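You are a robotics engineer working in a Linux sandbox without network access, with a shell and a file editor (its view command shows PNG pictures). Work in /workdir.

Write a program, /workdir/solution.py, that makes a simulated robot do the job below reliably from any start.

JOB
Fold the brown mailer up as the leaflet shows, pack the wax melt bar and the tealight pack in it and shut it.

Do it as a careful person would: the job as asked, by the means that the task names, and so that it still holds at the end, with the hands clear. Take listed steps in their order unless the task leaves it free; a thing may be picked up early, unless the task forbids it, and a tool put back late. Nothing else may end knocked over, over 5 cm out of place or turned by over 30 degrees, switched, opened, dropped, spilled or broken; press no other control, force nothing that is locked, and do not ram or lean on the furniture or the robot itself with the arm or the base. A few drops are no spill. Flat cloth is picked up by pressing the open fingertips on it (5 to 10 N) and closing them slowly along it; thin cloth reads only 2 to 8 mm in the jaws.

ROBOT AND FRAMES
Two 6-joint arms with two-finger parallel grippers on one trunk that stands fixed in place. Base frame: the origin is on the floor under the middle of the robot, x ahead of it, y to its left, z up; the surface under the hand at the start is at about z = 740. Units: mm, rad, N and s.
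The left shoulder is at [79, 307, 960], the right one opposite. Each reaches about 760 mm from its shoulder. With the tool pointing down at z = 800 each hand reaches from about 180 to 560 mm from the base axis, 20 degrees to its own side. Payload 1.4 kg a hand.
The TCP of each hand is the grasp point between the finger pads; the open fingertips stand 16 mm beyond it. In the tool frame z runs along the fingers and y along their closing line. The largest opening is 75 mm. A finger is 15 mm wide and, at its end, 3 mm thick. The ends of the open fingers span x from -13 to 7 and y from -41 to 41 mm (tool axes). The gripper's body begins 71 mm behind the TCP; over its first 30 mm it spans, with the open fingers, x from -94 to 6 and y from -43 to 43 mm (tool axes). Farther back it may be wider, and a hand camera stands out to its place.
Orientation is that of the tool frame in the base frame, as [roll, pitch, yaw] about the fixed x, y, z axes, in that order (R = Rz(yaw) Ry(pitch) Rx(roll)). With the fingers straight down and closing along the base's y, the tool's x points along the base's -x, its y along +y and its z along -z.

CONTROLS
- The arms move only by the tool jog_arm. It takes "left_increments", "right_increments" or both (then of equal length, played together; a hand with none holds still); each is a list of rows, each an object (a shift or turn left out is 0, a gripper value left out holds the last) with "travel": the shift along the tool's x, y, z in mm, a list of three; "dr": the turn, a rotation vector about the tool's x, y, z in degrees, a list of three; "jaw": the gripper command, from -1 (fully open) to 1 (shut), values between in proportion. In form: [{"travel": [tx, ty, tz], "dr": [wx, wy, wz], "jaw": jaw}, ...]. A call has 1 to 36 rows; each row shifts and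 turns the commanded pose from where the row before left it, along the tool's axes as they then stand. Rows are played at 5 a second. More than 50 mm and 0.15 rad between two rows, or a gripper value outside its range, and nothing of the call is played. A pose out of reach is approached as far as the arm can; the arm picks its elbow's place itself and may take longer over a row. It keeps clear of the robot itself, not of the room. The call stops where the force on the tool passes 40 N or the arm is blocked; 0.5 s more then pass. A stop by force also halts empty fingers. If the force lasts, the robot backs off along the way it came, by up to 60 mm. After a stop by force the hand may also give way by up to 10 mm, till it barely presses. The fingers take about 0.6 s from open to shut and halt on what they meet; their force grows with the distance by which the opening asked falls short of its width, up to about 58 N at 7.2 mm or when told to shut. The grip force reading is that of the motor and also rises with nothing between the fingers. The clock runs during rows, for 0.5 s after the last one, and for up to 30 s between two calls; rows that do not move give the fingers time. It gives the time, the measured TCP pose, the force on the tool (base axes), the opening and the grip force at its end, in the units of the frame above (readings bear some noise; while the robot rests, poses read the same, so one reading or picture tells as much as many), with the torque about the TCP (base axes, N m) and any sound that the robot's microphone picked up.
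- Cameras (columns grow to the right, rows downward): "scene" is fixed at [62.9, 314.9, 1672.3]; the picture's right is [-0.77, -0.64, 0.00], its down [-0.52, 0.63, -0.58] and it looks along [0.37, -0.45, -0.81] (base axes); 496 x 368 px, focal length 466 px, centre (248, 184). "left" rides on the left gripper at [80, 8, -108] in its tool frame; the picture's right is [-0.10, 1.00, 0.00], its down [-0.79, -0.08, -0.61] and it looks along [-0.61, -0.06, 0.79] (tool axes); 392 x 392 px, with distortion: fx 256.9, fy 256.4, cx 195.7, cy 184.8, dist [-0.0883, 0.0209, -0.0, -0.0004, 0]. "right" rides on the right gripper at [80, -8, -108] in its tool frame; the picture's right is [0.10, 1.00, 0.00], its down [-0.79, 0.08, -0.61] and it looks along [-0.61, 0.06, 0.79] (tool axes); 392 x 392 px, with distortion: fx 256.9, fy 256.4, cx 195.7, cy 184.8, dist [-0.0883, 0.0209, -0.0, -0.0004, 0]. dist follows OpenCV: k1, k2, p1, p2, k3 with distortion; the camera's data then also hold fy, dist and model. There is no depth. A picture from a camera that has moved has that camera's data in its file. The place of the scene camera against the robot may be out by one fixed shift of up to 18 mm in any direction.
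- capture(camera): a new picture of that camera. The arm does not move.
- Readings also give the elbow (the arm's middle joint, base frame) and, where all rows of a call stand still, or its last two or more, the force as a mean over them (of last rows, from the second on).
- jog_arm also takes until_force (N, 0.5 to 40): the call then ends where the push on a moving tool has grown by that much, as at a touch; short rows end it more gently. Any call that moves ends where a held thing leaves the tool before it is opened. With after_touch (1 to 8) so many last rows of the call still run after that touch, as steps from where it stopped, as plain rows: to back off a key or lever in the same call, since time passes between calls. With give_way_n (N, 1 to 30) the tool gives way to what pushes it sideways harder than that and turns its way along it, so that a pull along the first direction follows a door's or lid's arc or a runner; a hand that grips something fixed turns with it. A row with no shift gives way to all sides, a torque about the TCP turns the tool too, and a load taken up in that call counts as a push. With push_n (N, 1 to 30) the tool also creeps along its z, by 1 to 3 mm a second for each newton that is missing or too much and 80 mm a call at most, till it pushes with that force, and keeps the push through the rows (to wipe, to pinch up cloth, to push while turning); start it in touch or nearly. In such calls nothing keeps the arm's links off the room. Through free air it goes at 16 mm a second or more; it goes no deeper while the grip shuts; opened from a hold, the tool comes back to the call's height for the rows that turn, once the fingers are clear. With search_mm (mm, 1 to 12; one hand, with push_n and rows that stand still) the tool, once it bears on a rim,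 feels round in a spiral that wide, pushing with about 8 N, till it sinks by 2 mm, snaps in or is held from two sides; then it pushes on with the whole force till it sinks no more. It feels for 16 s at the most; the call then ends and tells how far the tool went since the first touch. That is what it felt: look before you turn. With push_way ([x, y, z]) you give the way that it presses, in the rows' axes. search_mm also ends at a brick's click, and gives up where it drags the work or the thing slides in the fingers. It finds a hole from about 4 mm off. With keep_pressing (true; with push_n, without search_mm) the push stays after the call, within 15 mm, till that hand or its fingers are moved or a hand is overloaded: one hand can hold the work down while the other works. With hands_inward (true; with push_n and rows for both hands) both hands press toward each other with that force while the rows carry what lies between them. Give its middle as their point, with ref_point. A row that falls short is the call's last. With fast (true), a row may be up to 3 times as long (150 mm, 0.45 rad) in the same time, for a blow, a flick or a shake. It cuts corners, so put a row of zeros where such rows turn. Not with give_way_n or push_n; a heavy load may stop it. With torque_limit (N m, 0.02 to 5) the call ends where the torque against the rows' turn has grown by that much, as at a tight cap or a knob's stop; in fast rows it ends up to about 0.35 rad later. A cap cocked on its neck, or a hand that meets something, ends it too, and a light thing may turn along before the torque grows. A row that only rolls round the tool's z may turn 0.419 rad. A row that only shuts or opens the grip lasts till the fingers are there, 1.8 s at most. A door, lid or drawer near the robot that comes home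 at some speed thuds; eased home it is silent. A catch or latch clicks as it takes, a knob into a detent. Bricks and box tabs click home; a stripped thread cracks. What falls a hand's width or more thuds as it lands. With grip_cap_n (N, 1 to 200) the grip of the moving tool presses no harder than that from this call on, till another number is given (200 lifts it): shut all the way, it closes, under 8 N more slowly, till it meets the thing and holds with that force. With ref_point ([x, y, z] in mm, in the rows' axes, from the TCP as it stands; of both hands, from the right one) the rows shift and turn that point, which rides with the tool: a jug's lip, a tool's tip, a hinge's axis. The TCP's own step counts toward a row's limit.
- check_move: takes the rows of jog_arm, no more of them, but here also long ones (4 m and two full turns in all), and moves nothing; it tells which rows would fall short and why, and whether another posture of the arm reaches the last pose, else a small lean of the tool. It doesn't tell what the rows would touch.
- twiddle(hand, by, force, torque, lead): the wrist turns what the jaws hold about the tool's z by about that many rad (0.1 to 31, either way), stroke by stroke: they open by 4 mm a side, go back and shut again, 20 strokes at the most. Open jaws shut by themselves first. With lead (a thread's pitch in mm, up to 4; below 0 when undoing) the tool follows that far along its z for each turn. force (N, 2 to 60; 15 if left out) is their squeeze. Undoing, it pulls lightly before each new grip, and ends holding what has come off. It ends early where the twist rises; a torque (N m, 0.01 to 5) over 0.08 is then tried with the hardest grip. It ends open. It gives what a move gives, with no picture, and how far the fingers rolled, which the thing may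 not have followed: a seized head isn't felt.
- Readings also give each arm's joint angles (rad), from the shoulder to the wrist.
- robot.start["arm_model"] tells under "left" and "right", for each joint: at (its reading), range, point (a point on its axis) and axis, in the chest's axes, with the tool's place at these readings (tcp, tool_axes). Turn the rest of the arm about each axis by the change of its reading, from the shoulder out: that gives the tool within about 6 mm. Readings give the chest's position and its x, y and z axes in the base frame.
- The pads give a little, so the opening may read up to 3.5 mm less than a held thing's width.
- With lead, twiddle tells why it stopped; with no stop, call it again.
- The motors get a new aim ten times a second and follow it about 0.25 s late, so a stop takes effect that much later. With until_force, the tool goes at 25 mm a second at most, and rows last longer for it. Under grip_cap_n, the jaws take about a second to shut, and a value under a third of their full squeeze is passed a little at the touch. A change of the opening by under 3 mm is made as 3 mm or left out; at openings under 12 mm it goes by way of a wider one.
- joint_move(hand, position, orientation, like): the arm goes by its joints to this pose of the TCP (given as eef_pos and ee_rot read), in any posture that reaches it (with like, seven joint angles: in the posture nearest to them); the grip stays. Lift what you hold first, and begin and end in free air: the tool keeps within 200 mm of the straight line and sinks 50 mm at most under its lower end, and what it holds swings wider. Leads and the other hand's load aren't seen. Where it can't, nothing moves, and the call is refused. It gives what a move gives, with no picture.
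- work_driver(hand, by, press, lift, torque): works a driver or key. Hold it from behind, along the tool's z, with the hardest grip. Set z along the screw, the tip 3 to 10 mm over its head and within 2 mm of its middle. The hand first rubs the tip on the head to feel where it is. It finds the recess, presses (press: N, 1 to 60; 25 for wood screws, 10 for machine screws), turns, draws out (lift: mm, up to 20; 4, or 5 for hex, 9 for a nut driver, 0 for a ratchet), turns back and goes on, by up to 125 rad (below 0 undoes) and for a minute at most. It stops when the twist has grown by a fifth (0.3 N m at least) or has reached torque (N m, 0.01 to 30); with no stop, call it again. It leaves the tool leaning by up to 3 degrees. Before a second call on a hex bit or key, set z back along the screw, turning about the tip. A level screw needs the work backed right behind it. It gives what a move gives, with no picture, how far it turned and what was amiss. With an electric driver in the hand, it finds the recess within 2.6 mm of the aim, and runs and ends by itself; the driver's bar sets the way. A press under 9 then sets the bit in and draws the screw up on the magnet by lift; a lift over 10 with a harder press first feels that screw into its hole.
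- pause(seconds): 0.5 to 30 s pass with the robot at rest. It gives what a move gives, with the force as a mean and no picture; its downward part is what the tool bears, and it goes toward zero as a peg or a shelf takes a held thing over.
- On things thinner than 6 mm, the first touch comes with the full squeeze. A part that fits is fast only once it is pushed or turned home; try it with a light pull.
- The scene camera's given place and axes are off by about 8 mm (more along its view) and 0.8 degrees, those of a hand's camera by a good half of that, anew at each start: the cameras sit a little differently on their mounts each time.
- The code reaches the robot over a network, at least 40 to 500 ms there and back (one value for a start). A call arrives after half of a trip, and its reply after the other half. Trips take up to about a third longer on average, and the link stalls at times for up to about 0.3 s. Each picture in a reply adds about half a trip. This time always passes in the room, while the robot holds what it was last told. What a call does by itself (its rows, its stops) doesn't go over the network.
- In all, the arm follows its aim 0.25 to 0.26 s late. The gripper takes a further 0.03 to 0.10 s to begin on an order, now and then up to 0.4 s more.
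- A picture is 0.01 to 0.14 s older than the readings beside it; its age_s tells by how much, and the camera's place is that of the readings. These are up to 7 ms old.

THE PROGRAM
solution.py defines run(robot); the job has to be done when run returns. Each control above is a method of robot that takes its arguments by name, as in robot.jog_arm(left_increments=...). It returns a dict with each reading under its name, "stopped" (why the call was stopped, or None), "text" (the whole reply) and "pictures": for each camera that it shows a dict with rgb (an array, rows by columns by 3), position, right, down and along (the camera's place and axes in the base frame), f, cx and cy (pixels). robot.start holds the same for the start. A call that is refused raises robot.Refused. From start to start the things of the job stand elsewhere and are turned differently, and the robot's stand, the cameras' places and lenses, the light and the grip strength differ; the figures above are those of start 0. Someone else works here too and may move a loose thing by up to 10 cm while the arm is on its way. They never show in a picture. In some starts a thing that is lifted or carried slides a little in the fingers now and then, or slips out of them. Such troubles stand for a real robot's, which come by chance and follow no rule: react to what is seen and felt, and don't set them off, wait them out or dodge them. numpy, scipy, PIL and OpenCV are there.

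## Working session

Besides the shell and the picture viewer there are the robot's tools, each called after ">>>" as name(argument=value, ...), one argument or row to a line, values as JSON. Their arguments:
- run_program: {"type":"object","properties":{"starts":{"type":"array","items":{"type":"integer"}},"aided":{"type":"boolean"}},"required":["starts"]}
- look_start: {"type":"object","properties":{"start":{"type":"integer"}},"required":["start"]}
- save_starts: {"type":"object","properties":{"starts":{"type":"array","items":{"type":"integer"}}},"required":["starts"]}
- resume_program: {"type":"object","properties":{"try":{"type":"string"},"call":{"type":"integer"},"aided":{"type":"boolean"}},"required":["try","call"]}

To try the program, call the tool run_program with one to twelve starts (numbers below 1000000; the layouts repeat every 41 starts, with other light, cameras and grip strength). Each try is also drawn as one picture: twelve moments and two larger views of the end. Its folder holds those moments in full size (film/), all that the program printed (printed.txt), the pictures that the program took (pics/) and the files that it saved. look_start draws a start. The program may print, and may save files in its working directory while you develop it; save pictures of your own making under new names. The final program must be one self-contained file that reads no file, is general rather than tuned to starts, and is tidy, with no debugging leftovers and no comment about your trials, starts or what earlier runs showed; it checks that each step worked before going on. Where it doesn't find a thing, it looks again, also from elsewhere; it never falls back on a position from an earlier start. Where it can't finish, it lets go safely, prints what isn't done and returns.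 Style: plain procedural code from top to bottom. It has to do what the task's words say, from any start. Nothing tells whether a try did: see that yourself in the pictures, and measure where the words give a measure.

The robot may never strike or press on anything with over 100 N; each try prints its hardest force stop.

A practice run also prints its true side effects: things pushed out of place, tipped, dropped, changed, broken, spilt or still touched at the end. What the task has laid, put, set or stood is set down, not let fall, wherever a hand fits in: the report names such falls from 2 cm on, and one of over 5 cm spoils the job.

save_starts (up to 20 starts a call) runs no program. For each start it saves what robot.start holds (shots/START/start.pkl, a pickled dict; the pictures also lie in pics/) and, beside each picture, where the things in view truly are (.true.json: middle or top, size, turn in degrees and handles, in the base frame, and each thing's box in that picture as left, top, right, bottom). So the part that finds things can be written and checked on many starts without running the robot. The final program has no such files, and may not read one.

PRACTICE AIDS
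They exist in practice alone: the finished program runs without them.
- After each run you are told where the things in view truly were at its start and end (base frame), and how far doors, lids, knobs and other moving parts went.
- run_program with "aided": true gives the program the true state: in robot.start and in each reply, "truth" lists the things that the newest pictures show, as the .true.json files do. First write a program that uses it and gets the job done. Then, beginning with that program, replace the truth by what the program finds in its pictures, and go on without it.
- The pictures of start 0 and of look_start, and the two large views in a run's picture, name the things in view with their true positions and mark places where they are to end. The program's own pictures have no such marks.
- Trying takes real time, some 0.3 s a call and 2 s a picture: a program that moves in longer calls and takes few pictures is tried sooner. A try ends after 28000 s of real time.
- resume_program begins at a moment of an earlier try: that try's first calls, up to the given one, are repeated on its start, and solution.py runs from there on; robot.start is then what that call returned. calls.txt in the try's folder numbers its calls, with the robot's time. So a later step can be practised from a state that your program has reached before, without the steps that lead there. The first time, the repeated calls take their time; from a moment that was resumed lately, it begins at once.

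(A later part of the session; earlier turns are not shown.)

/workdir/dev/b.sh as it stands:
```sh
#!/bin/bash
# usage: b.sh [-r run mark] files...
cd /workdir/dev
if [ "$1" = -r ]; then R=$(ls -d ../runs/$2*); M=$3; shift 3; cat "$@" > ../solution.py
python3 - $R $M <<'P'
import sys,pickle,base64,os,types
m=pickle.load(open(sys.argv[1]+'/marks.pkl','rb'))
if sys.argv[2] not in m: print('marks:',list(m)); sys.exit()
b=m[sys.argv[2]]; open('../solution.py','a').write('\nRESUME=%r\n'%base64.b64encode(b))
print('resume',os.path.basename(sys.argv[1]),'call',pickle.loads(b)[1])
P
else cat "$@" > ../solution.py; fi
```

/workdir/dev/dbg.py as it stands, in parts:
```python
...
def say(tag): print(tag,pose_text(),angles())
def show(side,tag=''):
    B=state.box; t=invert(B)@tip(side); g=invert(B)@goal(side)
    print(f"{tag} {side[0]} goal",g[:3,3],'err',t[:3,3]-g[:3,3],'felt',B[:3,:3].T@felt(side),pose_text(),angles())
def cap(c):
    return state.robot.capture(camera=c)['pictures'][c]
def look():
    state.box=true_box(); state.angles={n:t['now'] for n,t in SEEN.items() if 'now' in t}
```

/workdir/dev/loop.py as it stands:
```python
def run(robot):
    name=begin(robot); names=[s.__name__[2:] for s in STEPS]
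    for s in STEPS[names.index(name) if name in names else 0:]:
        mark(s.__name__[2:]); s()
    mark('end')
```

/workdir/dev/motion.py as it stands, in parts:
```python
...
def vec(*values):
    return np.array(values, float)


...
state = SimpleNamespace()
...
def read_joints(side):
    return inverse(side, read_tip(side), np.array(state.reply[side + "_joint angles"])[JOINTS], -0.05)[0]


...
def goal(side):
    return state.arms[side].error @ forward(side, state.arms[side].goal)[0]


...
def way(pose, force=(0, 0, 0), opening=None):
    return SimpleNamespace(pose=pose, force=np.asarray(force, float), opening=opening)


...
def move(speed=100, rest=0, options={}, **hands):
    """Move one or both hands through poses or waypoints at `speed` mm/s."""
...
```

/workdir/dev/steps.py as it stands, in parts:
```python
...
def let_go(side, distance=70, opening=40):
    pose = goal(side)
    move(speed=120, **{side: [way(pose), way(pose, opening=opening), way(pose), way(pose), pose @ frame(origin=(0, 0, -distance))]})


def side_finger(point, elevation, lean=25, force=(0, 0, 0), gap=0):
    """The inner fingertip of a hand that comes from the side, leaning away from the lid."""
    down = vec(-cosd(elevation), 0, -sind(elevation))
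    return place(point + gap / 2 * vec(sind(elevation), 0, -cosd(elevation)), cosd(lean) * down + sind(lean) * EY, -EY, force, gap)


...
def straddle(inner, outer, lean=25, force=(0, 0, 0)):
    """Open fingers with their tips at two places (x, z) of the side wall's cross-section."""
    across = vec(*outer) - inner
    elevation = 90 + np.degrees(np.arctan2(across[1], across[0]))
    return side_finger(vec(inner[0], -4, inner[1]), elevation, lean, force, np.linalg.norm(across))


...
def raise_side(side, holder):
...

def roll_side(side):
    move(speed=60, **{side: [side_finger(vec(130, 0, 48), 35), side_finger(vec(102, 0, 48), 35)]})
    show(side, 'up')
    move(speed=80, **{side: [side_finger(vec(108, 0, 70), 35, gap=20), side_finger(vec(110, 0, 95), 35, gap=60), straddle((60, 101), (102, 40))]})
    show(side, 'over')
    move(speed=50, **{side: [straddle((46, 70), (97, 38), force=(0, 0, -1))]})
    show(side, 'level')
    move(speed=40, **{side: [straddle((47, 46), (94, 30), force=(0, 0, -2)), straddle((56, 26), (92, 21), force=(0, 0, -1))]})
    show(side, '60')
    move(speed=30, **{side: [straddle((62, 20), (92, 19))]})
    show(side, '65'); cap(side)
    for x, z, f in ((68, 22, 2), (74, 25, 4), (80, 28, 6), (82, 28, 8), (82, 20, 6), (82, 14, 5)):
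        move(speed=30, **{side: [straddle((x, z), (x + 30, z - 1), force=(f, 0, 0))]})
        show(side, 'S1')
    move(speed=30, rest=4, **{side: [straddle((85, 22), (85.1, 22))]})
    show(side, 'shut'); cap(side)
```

```bash
cd /workdir/dev; python3 - <<'E'
s=open('steps.py').read()
a=s.index("def roll_side")
s=s[:a]+'''def astride(z, gap, force=0, elevation=90, far=False):
    """Fingers astride the near or far side wall."""
    state.mirror *= -1 if far else 1
    point = side_finger(vec(85 - gap / 2, -4, z), elevation, 25, (0, 0, -force), gap)
    state.mirror *= -1 if far else 1
    return point


def roll_side(side):
    move(speed=60, **{side: [side_finger(vec(130, 0, 48), 35), side_finger(vec(102, 0, 48), 35)]})
    move(speed=80, **{side: [side_finger(vec(108, 0, 70), 35, gap=20), side_finger(vec(112, 0, 100), 35, gap=60), straddle((60, 106), (102, 44))]})
    show(side, 'over')
    move(speed=50, **{side: [straddle((36, 70), (96, 38), force=(0, 0, -1))]})
    show(side, 'level')
    move(speed=40, **{side: [straddle((38, 42), (93, 28), force=(0, 0, -2)), straddle((50, 22), (92, 17), force=(0, 0, -2)), straddle((58, 14), (91, 13))]})
    show(side, '65'); cap(side)


def shut_side(side):
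    move(speed=15, rest=4, **{side: [straddle((85, 18), (85.1, 18))]})
    show(side, 'shut'); print(state.reply[side + '_opening'])
'''
open('steps.py','w').write(s)
E
cat > e21.py <<'E'
STRICT=False
def s_end():
    cap('left'); look(); state.mirror=1
    move(speed=80,left=[astride(90,35,far=True),astride(36,35,far=True)])
    move(rest=4,left=astride(36,0,far=True))
    let_go('right',90); move(rest=1,left=astride(36,0,12,far=True))
    move(speed=150,right=side_finger(vec(200,-10,130),50)); cap('right'); look(); say('second')
    raise_side('right','left'); cap('right'); look()
def s_roll():
    roll_side('right')
def s_shut():
    shut_side('right')
def s_seat():
    side='right'
    state.arms[side].goal=read_joints(side); g=goal(side)
    for capn in (20,10,5):
        move(rest=3,options=dict(grip_cap_n=capn),right=way(g)); show(side,'cap%d'%capn); print(state.reply[side+'_opening'],state.reply[side+'_finger_force'])
    for F in (6,10,14):
        move(rest=1,right=way(g,(0,0,-F))); show(side,'F%d'%F)
    state.arms[side].goal=read_joints(side)
    let_go(side,90); say('off')
STEPS=[s_end,s_roll,s_shut,s_seat]
E
./b.sh -r 047_start35 end motion.py dbg.py steps.py e21.py loop.py
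```

```text
resume 047_start35 call 221
```

```bash
cd /workdir/dev; ls; cat e21.py; cat loop.py; cat b.sh
```

```text
b.sh
dbg.py
e1.py
e10.py
e11.py
e12.py
e13.py
e14.py
e15.py
e16.py
e17.py
e18.py
e19.py
e2.py
e20.py
e21.py
e3.py
e4.py
e5.py
e6.py
e7.py
e8.py
e9.py
kin.py
last.sh
lib0.py
loop.py
main.py
mont.py
motion.py
plot.py
steps.py
steps_old.py
t1.py
t2.py
t3.py
t4.py
t5.py
vis0.py
STRICT=False
def s_end():
    cap('left'); look(); state.mirror=1
    move(speed=80,left=[astride(90,35,far=True),astride(36,35,far=True)])
    move(rest=4,left=astride(36,0,far=True))
    let_go('right',90); move(rest=1,left=astride(36,0,12,far=True))
    move(speed=150,right=side_finger(vec(200,-10,130),50)); cap('right'); look(); say('second')
    raise_side('right','left'); cap('right'); look()
def s_roll():
    roll_side('right')
def s_shut():
    shut_side('right')
def s_seat():
    side='right'
    state.arms[side].goal=read_joints(side); g=goal(side)
    for capn in (20,10,5):
        move(rest=3,options=dict(grip_cap_n=capn),right=way(g)); show(side,'cap%d'%capn); print(state.reply[side+'_opening'],state.reply[side+'_finger_force'])
    for F in (6,10,14):
        move(rest=1,right=way(g,(0,0,-F))); show(side,'F%d'%F)
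    state.arms[side].goal=read_joints(side)
    let_go(side,90); say('off')
STEPS=[s_end,s_roll,s_shut,s_seat]
def run(robot):
    name=begin(robot); names=[s.__name__[2:] for s in STEPS]
    for s in STEPS[names.index(name) if name in names else 0:]:
        mark(s.__name__[2:]); s()
    mark('end')
#!/bin/bash
# usage: b.sh [-r run mark] files...
cd /workdir/dev
if [ "$1" = -r ]; then R=$(ls -d ../runs/$2*); M=$3; shift 3; cat "$@" > ../solution.py
python3 - $R $M <<'P'
import sys,pickle,base64,os,types
m=pickle.load(open(sys.argv[1]+'/marks.pkl','rb'))
if sys.argv[2] not in m: print('marks:',list(m)); sys.exit()
b=m[sys.argv[2]]; open('../solution.py','a').write('\nRESUME=%r\n'%base64.b64encode(b))
print('resume',os.path.basename(sys.argv[1]),'call',pickle.loads(b)[1])
P
else cat "$@" > ../solution.py; fi
```

```bash
cd /workdir/dev; cat motion.py dbg.py
```

```text
import numpy as np
import cv2
from types import SimpleNamespace
from scipy.spatial.transform import Rotation

# ---------------------------------------------------------------- geometry

SIDES = ("left", "right")
TABLE_Z = 740.0
EX, EY, EZ = np.eye(3)


def vec(*values):
    return np.array(values, float)


def unit(v):
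    v = np.asarray(v, float)
    return v / np.linalg.norm(v)


def turn(rotvec):
    return cv2.Rodrigues(np.asarray(rotvec, float))[0]


def rotvec_of(matrix):
    return Rotation.from_matrix(matrix).as_rotvec()


def about(axis, degrees):
    return turn(unit(axis) * np.radians(degrees))


def frame(rotation=np.eye(3), origin=(0, 0, 0)):
    result = np.eye(4)
    result[:3, :3], result[:3, 3] = rotation, origin
    return result


def apply(transform, points):
    return np.asarray(points, float) @ transform[:3, :3].T + transform[:3, 3]


def invert(transform):
    return frame(transform[:3, :3].T, -transform[:3, :3].T @ transform[:3, 3])


def blend(a, b, share):
    rotation = a[:3, :3] @ turn(share * rotvec_of(a[:3, :3].T @ b[:3, :3]))
    return frame(rotation, a[:3, 3] + share * (b[:3, 3] - a[:3, 3]))


def tool(point, along, edge):
    """Fingertip pose: fingers pointing `along`, their straight edge facing `edge`."""
    z = unit(along)
    x = unit(edge - z * (z @ edge))
    return frame(np.stack([x, np.cross(z, x), z], 1), point)


# ---------------------------------------------------------------- arms

JOINTS = [0, 1, 3, 4, 5, 6]
TIP = frame(origin=(0, 0, 16))
STIFFNESS = vec(80, 80, 80, 10, 10, 10)
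LAG = np.radians([0.45, 0.95, 0.87, 0.85, 0.75, 0.65])
SAG = np.radians([0.0, -0.12, -0.05, -0.15, 0.0, 0.0])
ROW_MM, ROW_RAD = 46.0, 0.14

state = SimpleNamespace()


class Trouble(Exception):
    """A step did not work and cannot be repeated."""


def set_up(robot):
    state.robot, state.reply, state.arms = robot, robot.start, {}
    chest = vec(*robot.start["chest position"])
    for side in SIDES:
        model = robot.start["arm_model"][side]
        home = frame(Rotation.from_matrix(np.array(model["tool_axes"]).T).as_matrix(), model["tcp"] + chest)
        arm = SimpleNamespace(
            at=np.array(model["at"])[JOINTS], limits=np.array(model["range"])[JOINTS],
            points=np.array(model["point"])[JOINTS] + chest,
            axes=np.array([unit(model["axis"][j]) for j in JOINTS]), home=home @ TIP,
            jaw=-1.0, error=np.eye(4), lean=np.zeros(6))
        state.arms[side] = arm
        arm.aim = read_tip(side)
        arm.goal = read_joints(side)


def forward(side, q):
    """Fingertip pose, Jacobian and joint places at the joint angles q."""
    arm = state.arms[side]
    rotation, shift = np.eye(3), np.zeros(3)
    points, axes = np.empty((6, 3)), np.empty((6, 3))
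    for j in range(6):
        points[j], axes[j] = rotation @ arm.points[j] + shift, rotation @ arm.axes[j]
        rotation = rotation @ turn(arm.axes[j] * (q[j] - arm.at[j]))
        shift = points[j] - rotation @ arm.points[j]
    pose = frame(rotation, shift) @ arm.home
    return pose, np.vstack([np.cross(axes, pose[:3, 3] - points).T, axes.T]), points


def inverse(side, pose, q, margin=0.035):
    """Joint angles for a fingertip pose; where it is out of reach the lean gives way, not the place."""
    low, high = state.arms[side].limits.T + [[margin], [-margin]]
    low = np.maximum(low, [-9, -9, 0.42, -9, -9, -9])
    weight = vec(1, 1, 1, 25, 25, 25)
    q = np.clip(q, low, high)
    for _ in range(60):
        now, jacobian, _ = forward(side, q)
        miss = np.r_[pose[:3, 3] - now[:3, 3], cv2.Rodrigues(pose[:3, :3] @ now[:3, :3].T)[0].ravel()]
        jacobian = jacobian * weight[:, None]
        for _ in range(3):
            step = np.linalg.solve(jacobian.T @ jacobian + 2.0 * np.eye(6), jacobian.T @ (miss * weight))
            stuck = ((q <= low) & (step < 0)) | ((q >= high) & (step > 0))
            if not stuck.any():
                break
            jacobian[:, stuck] = 0
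        q = np.clip(q + step * min(1.0, 0.3 / (np.abs(step).max() + 1e-9)), low, high)
        if np.abs(step).max() < 1e-4:
            break
    return q, np.linalg.norm(miss[:3]), np.degrees(np.linalg.norm(miss[3:]))


def read_tip(side):
    rotation = Rotation.from_euler("xyz", state.reply[side + "_ee_rot"]).as_matrix()
    return frame(rotation, state.reply[side + "_eef_pos"]) @ TIP


def read_joints(side):
    return inverse(side, read_tip(side), np.array(state.reply[side + "_joint angles"])[JOINTS], -0.05)[0]


def tip(side):
    """Where the fingertips are, with the measured error of this arm taken out."""
    return state.arms[side].error @ read_tip(side)


def goal(side):
    return state.arms[side].error @ forward(side, state.arms[side].goal)[0]


def jaw_for(opening):
    return float(np.clip(1 - opening / 37.5, -1, 1))


def way(pose, force=(0, 0, 0), opening=None):
    return SimpleNamespace(pose=pose, force=np.asarray(force, float), opening=opening)


def plan_rows(side, ways, counts):
    """Rows that lead through the waypoints; each joint is led by its friction and by the wanted force."""
    arm = state.arms[side]
    rows, q, start, force = [], arm.goal, goal(side), getattr(arm, "force", np.zeros(3))
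    undo = invert(arm.error)
    for point, count in zip(ways, counts):
        for k in range(1, count + 1):
            new, _, _ = inverse(side, undo @ blend(start, point.pose, k / count), q)
            arm.lean = np.clip(arm.lean + (new - q) / np.radians(0.12), -1, 1)
            q = new
            torque = forward(side, q)[1][:3].T @ (force + (point.force - force) * k / count) / 1000
            order = np.clip(q + LAG * arm.lean + SAG + torque / STIFFNESS, *(arm.limits.T + [[0.005], [-0.005]]))
            rows.append((forward(side, order)[0], point.opening))
        start, force = point.pose, point.force
    arm.goal, arm.force = q, force
    return rows


def play(rows, **options):
    """Send absolute fingertip aims, row by row, as increments; long rows are split."""
    increments = {side: [] for side in rows}
    for k in range(len(next(iter(rows.values())))):
        steps = {side: invert(state.arms[side].aim @ invert(TIP)) @ rows[side][k][0] @ invert(TIP) for side in rows}
        parts = max(int(np.ceil(max(np.linalg.norm(step[:3, 3]) / ROW_MM,
                                    np.linalg.norm(rotvec_of(step[:3, :3])) / ROW_RAD, 1e-9))) for step in steps.values())
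        for side, step in steps.items():
            arm = state.arms[side]
            arm.aim, opening = rows[side][k]
            if opening is not None:
                arm.jaw = jaw_for(opening)
            for part in range(parts):
                piece = invert(blend(np.eye(4), step, part / parts)) @ blend(np.eye(4), step, (part + 1) / parts)
                increments[side].append({"travel": piece[:3, 3].tolist(), "jaw": arm.jaw,
                                         "dr": np.degrees(rotvec_of(piece[:3, :3])).tolist()})
    total = len(next(iter(increments.values())))
    for first in range(0, total, 36):
        state.reply = state.robot.jog_arm(**{side + "_increments": part[first:first + 36]
                                             for side, part in increments.items()}, **options)
        fault = state.reply["stopped"] or next((line for line in state.reply["text"].splitlines() if "short" in line), None)
        if fault:
            print("STOP", fault)
            if STRICT: raise Trouble(fault)
            for side in rows:
                arm = state.arms[side]
                arm.aim, arm.goal, arm.force = read_tip(side), read_joints(side), np.zeros(3)
            return False
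    return True


def move(speed=100, rest=0, options={}, **hands):
    """Move one or both hands through poses or waypoints at `speed` mm/s."""
    paths = {}
    for side, path in hands.items():
        path = path if isinstance(path, list) else [path]
        paths[side] = [way(point) if isinstance(point, np.ndarray) else point for point in path]
    length = max(len(path) for path in paths.values())
    counts = np.ones(length, int)
    for side, path in paths.items():
        path += [path[-1]] * (length - len(path))
        poses = [goal(side)] + [point.pose for point in path]
        for k, (a, b) in enumerate(zip(poses, poses[1:])):
            span = max(np.linalg.norm(b[:3, 3] - a[:3, 3]), 200 * np.linalg.norm(rotvec_of(a[:3, :3].T @ b[:3, :3])))
            counts[k] = max(counts[k], int(np.ceil(span / (speed / 5) - 0.2)))
    rows = {side: plan_rows(side, path, counts) for side, path in paths.items()}
    return play({side: part + [part[-1]] * rest for side, part in rows.items()}, **options)


def felt(side):
    """Force of the fingertips on the work, from the give of the joints."""
    arm = state.arms[side]
    q = read_joints(side)
    order = inverse(side, arm.aim, q, -0.05)[0]
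    torque = STIFFNESS * (order - q - SAG)
    doubt = STIFFNESS * LAG
    jacobian = forward(side, q)[1][:3].T / 1000
    return np.linalg.lstsq(jacobian / doubt[:, None], torque / doubt, rcond=None)[0]


def touch(side, pose, depth=5.0, height=12.0):
    """Set the fingertips down near `pose` and stay where they landed."""
    move(speed=120, **{side: frame(origin=(0, 0, height)) @ pose})
    move(speed=35, rest=1, **{side: frame(origin=(0, 0, -depth)) @ pose})
    state.arms[side].goal = read_joints(side)
    return tip(side)

# ---- development helpers
import pickle, time, base64
np.set_printoptions(precision=1,suppress=True,linewidth=200)
STRICT=True
RESUME=None
class Counter:
    def __init__(s,robot,n): s.robot,s.n,s.start,s.Refused=robot,n,robot.start,robot.Refused
    def __getattr__(s,name):
        def call(**k):
            r=getattr(s.robot,name)(**k); s.n+=1
            for t in r.get('truth',[]): SEEN[t['name'].replace('brown mailer ','')]=dict(t,call=s.n)
            for l in r.get('text','').splitlines():
                if any(w in l.lower() for w in ('sound','click','heard','thud')): print('SOUND',l)
            return r
        return call
SEEN={}; MARKS={}
def begin(robot):
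    if RESUME is None:
        set_up(robot); state.robot=Counter(robot,0); state.mirror=1
        for t in robot.start.get('truth',[]): SEEN[t['name'].replace('brown mailer ','')]=dict(t,call=0)
        return None
    name,n,saved,seen=pickle.loads(base64.b64decode(RESUME))
    state.__dict__.update(saved); state.robot=Counter(robot,n); SEEN.update(seen)
    return name
def mark(name):
    saved={k:v for k,v in state.__dict__.items() if k!='robot'}
    saved['reply']={k:v for k,v in state.reply.items() if k not in('pictures','truth')}
    MARKS[name]=pickle.dumps((name,state.robot.n,saved,SEEN)); pickle.dump(MARKS,open('marks.pkl','wb'))
def truth():
    return {k:t for k,t in SEEN.items() if t['call']==state.robot.n} or SEEN
def true_box():
    t=SEEN['brown mailer']; return frame(about(EZ,t['yaw']),[t['centre'][0],t['centre'][1],740.])
def angles():
    ab=lambda n:''.join(w[0] for w in n.replace('wall top','top').split())
    return ' '.join(f"{ab(n)}={t['now']:.0f}"+('' if t['call']==state.robot.n else '?') for n,t in sorted(SEEN.items()) if 'now' in t and abs(t['now'])>0.7)
def pose_text():
    m=SEEN['brown mailer']; return '[%.0f %.0f %.0f y%.0f t%.0f]'%(*m['centre'],m['yaw'],m['tilt'])+('' if m['call']==state.robot.n else '?')
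def say(tag): print(tag,pose_text(),angles())
def show(side,tag=''):
    B=state.box; t=invert(B)@tip(side); g=invert(B)@goal(side)
    print(f"{tag} {side[0]} goal",g[:3,3],'err',t[:3,3]-g[:3,3],'felt',B[:3,:3].T@felt(side),pose_text(),angles())
def cap(c):
    return state.robot.capture(camera=c)['pictures'][c]
def look():
    state.box=true_box(); state.angles={n:t['now'] for n,t in SEEN.items() if 'now' in t}
```

```bash
cd /workdir/dev; cat steps.py main.py
```

```text
# ---------------------------------------------------------------- the mailer's own frame

HALF_DEPTH, WALL, LID, FLAP = 51.5, 63.0, 99.6, 58.0


def sind(degrees):
    return np.sin(np.radians(degrees))


def cosd(degrees):
    return np.cos(np.radians(degrees))


def place(point, along, edge, force=(0, 0, 0), opening=None):
    """A waypoint given in the mailer's frame, mirrored along x for the other hand."""
    flip = vec(state.mirror, 1, 1)
    pose = state.box @ tool(flip * point, flip * along, flip * edge)
    return way(pose, state.box[:3, :3] @ (flip * force), opening)


def where(side):
    """The fingertips in the mailer's (mirrored) frame."""
    return apply(invert(state.box), tip(side)[:3, 3]) * vec(state.mirror, 1, 1)


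def slope(degrees, end=-1):
    """Direction up a wall that stands at this angle; end is -1 at the front and +1 at the back."""
    return vec(0, end * cosd(degrees), sind(degrees))


def on_wall(x, degrees, radius, end=-1):
    return vec(x, end * HALF_DEPTH, 1.5) + radius * slope(degrees, end)


def hold_down(side, point, along, edge, force=24):
    move(speed=160, **{side: place(point + vec(0, 0, 3) - 70 * unit(along), along, edge, opening=0)})
    landed = touch(side, place(point + vec(0, 0, 3), along, edge).pose)
    move(rest=1, **{side: way(landed, (0, 0, -force))})


def back_off(side, distance, opening=None):
    """Let the push die away, then draw the hand back along its fingers."""
    pose = goal(side)
    move(speed=140, **{side: [way(pose, opening=opening), way(pose, opening=opening), pose @ frame(origin=(0, 0, -distance))]})



def flat_pose(x, y, degrees):
    return frame(about(EZ, degrees), (x, y, TABLE_Z))


def heading(pose):
    return np.degrees(np.arctan2(pose[1, 0], pose[0, 0]))


def slide_blank(target):
    """One stroke: both hands press on the flat blank and slide it toward `target`."""
    middle = vec(0, 60, 0)
    swing = (heading(target) - heading(state.box) + 180) % 360 - 180
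    swing = swing / np.ceil(abs(swing) / 55 + 1e-6)

    def pose(share):
        centre = (1 - share) * apply(state.box, middle) + share * apply(target, middle)
        return flat_pose(*centre[:2], heading(state.box) + share * swing) @ frame(origin=-middle)

    spots = np.array([(x, y, 3) for x in range(-190, 191, 10) for y in range(-90, 251, 10) if abs(x) <= 55 or abs(y) <= 30], float)
    grips, leans = {}, {}
    for side, sign in zip(SIDES, (1, -1)):
        wish = vec(min(apply(pose(0.5), middle)[0], 430), apply(pose(0.5), middle)[1] + sign * 110, TABLE_Z)
        grips[side] = spots[np.argmin(np.linalg.norm(apply(pose(0.5), spots) - wish, axis=1))]
        leans[side] = vec(0.25, -0.25 * sign, -1)

    def hand(side, share, height=0, force=(0, 0, 0)):
        return way(tool(apply(pose(share), grips[side]) + height * EZ, leans[side], -EX), force, 0)

    move(speed=200, **{side: [hand(side, 0, 70), hand(side, 0, 12)] for side in SIDES})
    move(speed=35, rest=1, **{side: hand(side, 0, -4) for side in SIDES})
    landed = {side: tip(side)[:3, 3] - apply(pose(0), grips[side]) for side in SIDES}
    for side in SIDES:
        grips[side] = grips[side] + pose(0)[:3, :3].T @ landed[side]
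    paths = {}
    for side in SIDES:
        paths[side] = [hand(side, 0, 0, -PRESS * EZ)]
        for share in np.linspace(0.1, 1, 10):
            along = unit(apply(pose(share), grips[side]) - apply(pose(share - 0.1), grips[side]))
            paths[side].append(hand(side, share, 0, PRESS * (0.4 * along - EZ)))
    move(speed=70, rest=1, **paths)
    for side in SIDES:
        state.arms[side].goal = read_joints(side)
    move(speed=200, **{side: [goal(side), frame(origin=(0, 0, 70)) @ goal(side)] for side in SIDES})
    return pose(1)

PRESS = 6


def lift_lid_edge(side, push, top):
    """Push on the tuck flap's edge with one open finger and carry it up by friction."""
    gap, lean = 60, 8
    lengths = vec(WALL, LID, FLAP)

    def finger(y, z, degrees, force=(0, 0, 0)):
        return place(vec(0, y, z) + gap / 2 * slope(degrees), -slope(90 - degrees, 1), -EX, force, gap)

    def contact():
        return (where(side) - gap / 2 * slope(lean))[1:]

    edge = HALF_DEPTH + lengths.sum()
    move(speed=160, **{side: [finger(edge + 12, max(contact()[1], 40), lean), finger(edge + 11, 20, lean)]})
    touch(side, finger(edge + 10, 0, lean).pose, depth=4)
    y, z = contact()
    move(speed=20, rest=1, **{side: [finger(y, z, lean, (0, -force, -3)) for force in np.linspace(0, 8, 5)]})
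    move(speed=20, **{side: finger(contact()[0], z, lean, (0, -push, -2))})
    y, path = contact()[0] - lengths.sum(), []
    for root in np.arange(1.5, top + 0.1, 1.5):
        bends = np.cumsum([root, 1.15 * root, 0.4 * min(root, 16)])
        force = -push * slope(bends[2], 1) + (0.8 + root / 12) * slope(bends[2] + 90, 1)
        point = vec(y + lengths @ cosd(bends), z + lengths @ sind(bends))
        path.append(finger(*point, lean + bends[2], force))
    move(speed=60, rest=top // 3, **{side: path})
    say('lifted')
    move(speed=150, **{side: finger(*point + vec(32, 0), lean + bends[2])})


def scoop(radius, degrees, end, force=0.0, elevation=35):
    """Closed fingers that come from behind the lid, at a place measured from the front or back crease."""
    point = vec(0, end * HALF_DEPTH, 1.5) + radius * slope(degrees, 1)
    return place(point, -slope(elevation, 1), -EX, force * slope(degrees + 90, 1), 0)


def reach_under_lid(side):
    move(speed=140, **{side: [scoop(260, 22, 1), scoop(250, 8, 1), scoop(240, 0.5, 1)]})
    move(speed=50, **{side: scoop(208, 0.5, 1)})


def start_front_crease(side, holder):
    """With the front wall held on the table, swing the rest of the blank up about the front crease."""
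    hold_down(holder, vec(0, -78, 0), -slope(50), -EX, 16)
    reach_under_lid(side)
    move(speed=110, **{side: [scoop(300, 10, -1, 1), scoop(290, 22, -1, 1), scoop(270, 33, -1, 1), scoop(200, 48, -1, 1),
                              scoop(130, 58, -1, 1.5), scoop(82, 64, -1, 2.5)]})
    say('in')
    move(speed=60, rest=8, **{side: scoop(80, 80, -1, 3)})
    say('up'); cap('scene')
    move(speed=110, **{side: [scoop(90, 55, -1), scoop(150, 35, -1), scoop(300, 15, -1), scoop(380, 14, -1)]})
    say('left')
    move(speed=30, **{holder: [way(goal(holder)), place(on_wall(0, 50, 30) + vec(0, 0, 4), -slope(60), -EX)]})
    move(speed=120, **{holder: [place(vec(0, -85, 85), -slope(60), -EX), place(vec(0, -150, 70), -slope(45), -EX)]})


def bend_wall(side, end, start, peak, hold=8):
    """Push the front or back wall over from outside and keep it there while the crease sets."""
    def finger(degrees, force=0.0):
        point = on_wall(0, degrees, 47, end) - 5 * slope(degrees + 90, end)
        return place(point, -slope(38, end), -EX, force * slope(degrees + 90, end), 0)

    force = peak / 25
    move(speed=70, **{side: [finger(a, force * a / peak) for a in np.linspace(start, peak, 8)]})
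    for _ in range(2):
        behind = (goal(side) - tip(side))[:3, 3] @ state.box[:3, :3] @ slope(peak + 90, end)
        say('behind %.1f' % behind)
        force += np.clip(0.25 * behind, -3, 3)
        move(rest=int(hold * 2), **{side: finger(peak, force)})
    show(side,'peak')
    move(speed=80, **{side: [finger(a) for a in np.linspace(peak - 10, 45, 6)]})
    say('rest')


def front_pinch(degrees, radius, x=0, lean=0, force=(0, 0, 0), opening=None):
    along = -cosd(lean) * slope(degrees) + sind(lean) * EX
    return place(on_wall(x, degrees, radius), along, -EX, force, opening)


def carry_box(side, target, height=3.0):
    """Slide the pinched mailer to another place on the table."""
    grip = invert(state.box) @ goal(side)
    raised = frame(origin=(0, 0, height))
    move(speed=90, **{side: [raised @ blend(state.box, target, share) @ grip for share in np.linspace(0, 1, 7)] + [target @ grip]})
    state.box = target


def pinch_front(side, x, lean, degrees):
    move(speed=150, **{side: [front_pinch(degrees, 130, x, lean, opening=40), front_pinch(degrees, 80, x, lean)]})
    move(speed=60, rest=1, **{side: front_pinch(degrees, 38, x, lean)})
    move(rest=4, **{side: front_pinch(degrees, 38, x, lean, opening=0)})


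def let_go(side, distance=70, opening=40):
    pose = goal(side)
    move(speed=120, **{side: [way(pose), way(pose, opening=opening), way(pose), way(pose), pose @ frame(origin=(0, 0, -distance))]})


def side_finger(point, elevation, lean=25, force=(0, 0, 0), gap=0):
    """The inner fingertip of a hand that comes from the side, leaning away from the lid."""
    down = vec(-cosd(elevation), 0, -sind(elevation))
    return place(point + gap / 2 * vec(sind(elevation), 0, -cosd(elevation)), cosd(lean) * down + sind(lean) * EY, -EY, force, gap)


def push_ear(side, end, wall, peak, hold=8):
    up = slope(wall, end)
    inward = slope(wall + 90, end)

    def finger(degrees, radius=36, force=0.0):
        out, ahead = cosd(degrees) * EX + sind(degrees) * inward, cosd(degrees) * inward - sind(degrees) * EX
        return side_finger(on_wall(84.9, wall, 30, end) + radius * out - 5 * ahead, 32, 20 + 10 * end, -force * EX)

    move(speed=150, **{side: [finger(-10, 85), finger(-16, 50), finger(-20, 36)]})
    move(speed=50, **{side: [finger(a, 36, max(0, a - 30) / 60) for a in np.linspace(0, 60, 4)]})
    move(speed=50, **{side: [finger(a, 36, max(0, a - 30) / 60) for a in np.linspace(75, peak, 4)]})
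    move(rest=hold * 4, **{side: finger(peak, 36, (peak - 30) / 60)})
    say('peak')
    move(speed=90, **{side: [finger(a) for a in np.linspace(peak - 15, 50, 4)] + [finger(30, 80)]})
    say('rest')


def straddle(inner, outer, lean=25, force=(0, 0, 0)):
    """Open fingers with their tips at two places (x, z) of the side wall's cross-section."""
    across = vec(*outer) - inner
    elevation = 90 + np.degrees(np.arctan2(across[1], across[0]))
    return side_finger(vec(inner[0], -4, inner[1]), elevation, lean, force, np.linalg.norm(across))


def swung(pose, point, axis, degrees):
    """The pose turned about a line that is given in the mailer's (mirrored) frame."""
    flip = vec(state.mirror, 1, 1)
    hinge = state.box @ frame(origin=flip * point)
    return hinge @ frame(about(flip * axis, state.mirror * degrees)) @ invert(hinge) @ pose


def raise_side(side, holder):
    held = goal(holder)
    move(speed=120, **{holder: [way(held, (0, 0, -3)), way(swung(held, vec(-88, 0, 0), EY, -9), (0, 0, -3))],
                       side: [side_finger(vec(250, 0, 75), 40), side_finger(vec(243, 0, 40), 40)]})
    say('lifted'); cap(side)
    move(speed=70, **{side: [side_finger(vec(236, 0, 16), 40), side_finger(vec(203, 0, 16), 40)]})
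    move(speed=60, **{holder: [way(held), way(held, (0, 0, -14))], side: [side_finger(vec(195, 0, 30), 38)]})
    say('scooped')
    move(speed=80, **{side: [side_finger(vec(160, 0, 45), 35), side_finger(vec(120, 0, 48), 35)]})
    move(speed=60, rest=10, **{side: [side_finger(vec(92, 0, 48), 35, force=(-2, 0, 0))]})
    say('up')
    move(speed=80, **{side: [side_finger(vec(130, 0, 40), 35), side_finger(vec(160, 0, 40), 35)]})


def ear_pinch(wall, height, force=(0, 0, 0), opening=None):
    """Fingers astride the far back ear."""
    up, inward = slope(wall, 1), slope(wall + 90, 1)
    return place(on_wall(-87, wall, height, 1) + 27 * inward, -slope(wall + 28, 1), -EY, force, opening)


def square_back_wall(side, wall):
    move(speed=150, **{side: [ear_pinch(wall, 140, opening=40), ear_pinch(wall, 85)]}); cap(side)
    move(speed=60, rest=1, **{side: ear_pinch(wall, 30)})
    move(rest=4, **{side: ear_pinch(wall, 30, opening=0)}); say('ear pinched'); print(state.reply[side+'_opening'])
    move(speed=50, rest=2, **{side: [ear_pinch(a, 30, (0, 0, -12 * k / 4)) for k, a in enumerate(np.linspace(wall, 93, 5))]}); cap(side)
    show(side, 'squared')


def push_lid_back(side, peak):
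    def finger(degrees, radius=85):
        point = on_wall(25, 90, WALL, 1) + radius * slope(90 - degrees, 1) + 4 * slope(180 - degrees, 1)
        return place(point, vec(-0.45, 0.6, -0.66), -EY, opening=0)

    move(speed=150, **{side: [place(vec(150, -30, 170), vec(-0.6, 0.45, -0.66), -EY, opening=0), finger(-25)]})
    move(speed=70, rest=12, **{side: [finger(a) for a in np.linspace(-10, peak, 5)]})
    say('lid back')
    move(speed=150, **{side: [finger(0), finger(-20), place(vec(150, -30, 170), vec(-0.6, 0.45, -0.66), -EY), side_finger(vec(205, 0, 110), 40), side_finger(vec(190, 0, 50), 35)]})


def astride(z, gap, force=0, elevation=90, far=False):
    """Fingers astride the near or far side wall."""
    state.mirror *= -1 if far else 1
    point = side_finger(vec(85 - gap / 2, -4, z), elevation, 25, (0, 0, -force), gap)
    state.mirror *= -1 if far else 1
    return point


def roll_side(side):
    move(speed=60, **{side: [side_finger(vec(130, 0, 48), 35), side_finger(vec(102, 0, 48), 35)]})
    move(speed=80, **{side: [side_finger(vec(108, 0, 70), 35, gap=20), side_finger(vec(112, 0, 100), 35, gap=60), straddle((60, 106), (102, 44))]})
    show(side, 'over')
    move(speed=50, **{side: [straddle((36, 70), (96, 38), force=(0, 0, -1))]})
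    show(side, 'level')
    move(speed=40, **{side: [straddle((38, 42), (93, 28), force=(0, 0, -2)), straddle((50, 22), (92, 17), force=(0, 0, -2)), straddle((58, 14), (91, 13))]})
    show(side, '65'); cap(side)


def shut_side(side):
    move(speed=15, rest=4, **{side: [straddle((85, 18), (85.1, 18))]})
    show(side, 'shut'); print(state.reply[side + '_opening'])
def s_drag():
    look(); w,t=SEEN['wax melt bar'],SEEN['tealight pack']
    target=flat_pose(np.clip((w['centre'][0]+t['centre'][0])/2,360,430),(w['centre'][1]+t['centre'][1])/2-75,5)
    for k in range(5):
        if abs(heading(state.box))<10 and np.linalg.norm(state.box[:2,3]-target[:2,3])<20: break
        p=slide_blank(target); cap('left'); look()
def s_lift():
    move(speed=160,right=place(vec(0,-40,90),-slope(56),-EX,opening=0),left=place(vec(0,255,100),-slope(82,1),-EX,opening=60))
    hold_down('right',vec(0,-6,0),-slope(56),-EX,16); cap('left'); look()
    for k in range(3):
        lift_lid_edge('left',5,9)
        lift_lid_edge('left',7.5,21); say('set')
        if SEEN['back wall']['now']+SEEN['lid']['now']>3: break
    back_off('right',40)
def s_crease():
    start_front_crease('left','right'); cap('right'); look(); say('crease')
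def s_front():
    move(speed=160,left=[place(vec(0,330,200),-slope(50,1),-EX),place(vec(0,70,170),-slope(75,1),-EX)])
    hold_down('left',vec(0,30,0),-slope(75,1),-EX,16); cap('right'); look()
    move(speed=100,right=[place(vec(0,-135,20),-slope(38),-EX,opening=0),place(vec(0,-100,8),-slope(38),-EX)])
    bend_wall('right',-1,25,152)
    back_off('left',150); back_off('right',50)
def s_back():
    cap('right'); look()
    move(speed=160,right=[place(vec(0,-110,130),-slope(55),-EX),place(vec(0,-45,100),-slope(66),-EX)],left=[place(vec(0,250,230),-slope(50,1),-EX),place(vec(0,330,150),-slope(35,1),-EX)])
    hold_down('right',vec(0,-10,0),-slope(66),-EX,16); cap('left'); look(); say('held')
    reach_under_lid('left')
    move(speed=100,left=[scoop(203,a,1,1) for a in (12,24,36,48)]+[scoop(150,58,1,1.5),scoop(90,64,1,2),scoop(76,32,1),scoop(50,50,1,1.5)]); say('low')
    bend_wall('left',1,60,118,3)
    back_off('right',110)
def s_back2():
    cap('right'); look()
    move(speed=140,right=[place(vec(0,-110,100),-slope(50),-EX),place(vec(0,-90,30),-slope(33),-EX),place(vec(0,-62,8),-slope(33),-EX)])
    move(speed=30,right=place(vec(0,-55,8),-slope(33),-EX,(0,2,0))); say('fence')
    bend_wall('left',1,65,154); cap('scene')
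    move(speed=120,left=[scoop(90,35,1),scoop(230,25,1)]); back_off('right',60); cap('scene'); say('back')
    move(speed=140,right=place(vec(0,-110,120),-slope(60),-EX))
def s_turn():
    cap('right'); look()
    pinch_front('right',35,0,state.angles['front wall']); say('pinched')
    w,t=SEEN['wax melt bar'],SEEN['tealight pack']
    y=(w['centre'][1]+t['centre'][1])/2
    move(speed=200,left=tool(vec(330,330,960),vec(0.2,-0.2,-1),-EX))
    carry_box('right',flat_pose(410,y,-62)); say('turned')
    let_go('right')
    move(speed=200,right=tool(vec(330,y-260,900),vec(0.2,0.4,-1),-EX)); cap('left'); cap('right'); look()
    pinch_front('left',-45,30,state.angles['front wall']); say('pinched')
    carry_box('left',flat_pose(410,y,-90)); cap('right'); look(); say('turned')
def ears(side,holder):
    move(rest=2,**{holder:way(goal(holder),(0,0,-14))}); cap(side); look(); say('press')
    push_ear(side,-1,state.angles['front wall'],143)
    cap(side); look()
    push_ear(side,1,state.angles['back wall'],148)
    cap(side); look()
def s_ears():
    ears('right','left')
def s_swap():
    state.mirror=-1
    move(speed=150,right=side_finger(vec(-150,-30,130),110))
    pinch_front('right',-50,30,state.angles['front wall']); state.mirror=1
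    let_go('left',90); state.mirror=-1
    move(speed=150,left=side_finger(vec(170,-30,130),50)); cap('left'); look(); say('swapped')
def s_ears2():
    ears('left','right')
def s_raise():
    raise_side('left','right')
    w=state.angles['front wall']; g=goal('right')
    move(speed=40,rest=5,right=way(swung(g,vec(0,-51.5,1.5),EX,w-95),(0,0,-10))); cap('left'); say('nudge')
    move(speed=40,right=swung(g,vec(0,-51.5,1.5),EX,w-87))
    let_go('right',90); cap('left'); look(); say('free')
def s_square():
    square_back_wall('right',state.angles['back wall']); cap('left'); look()
def s_roll():
    roll_side('left')
def s_open():
    let_go('left',80); say('open'); cap('right'); cap('left')
STEPS=[s_drag,s_lift,s_crease,s_front,s_back,s_turn,s_ears,s_swap,s_ears2,s_raise,s_square,s_roll,s_open]
```

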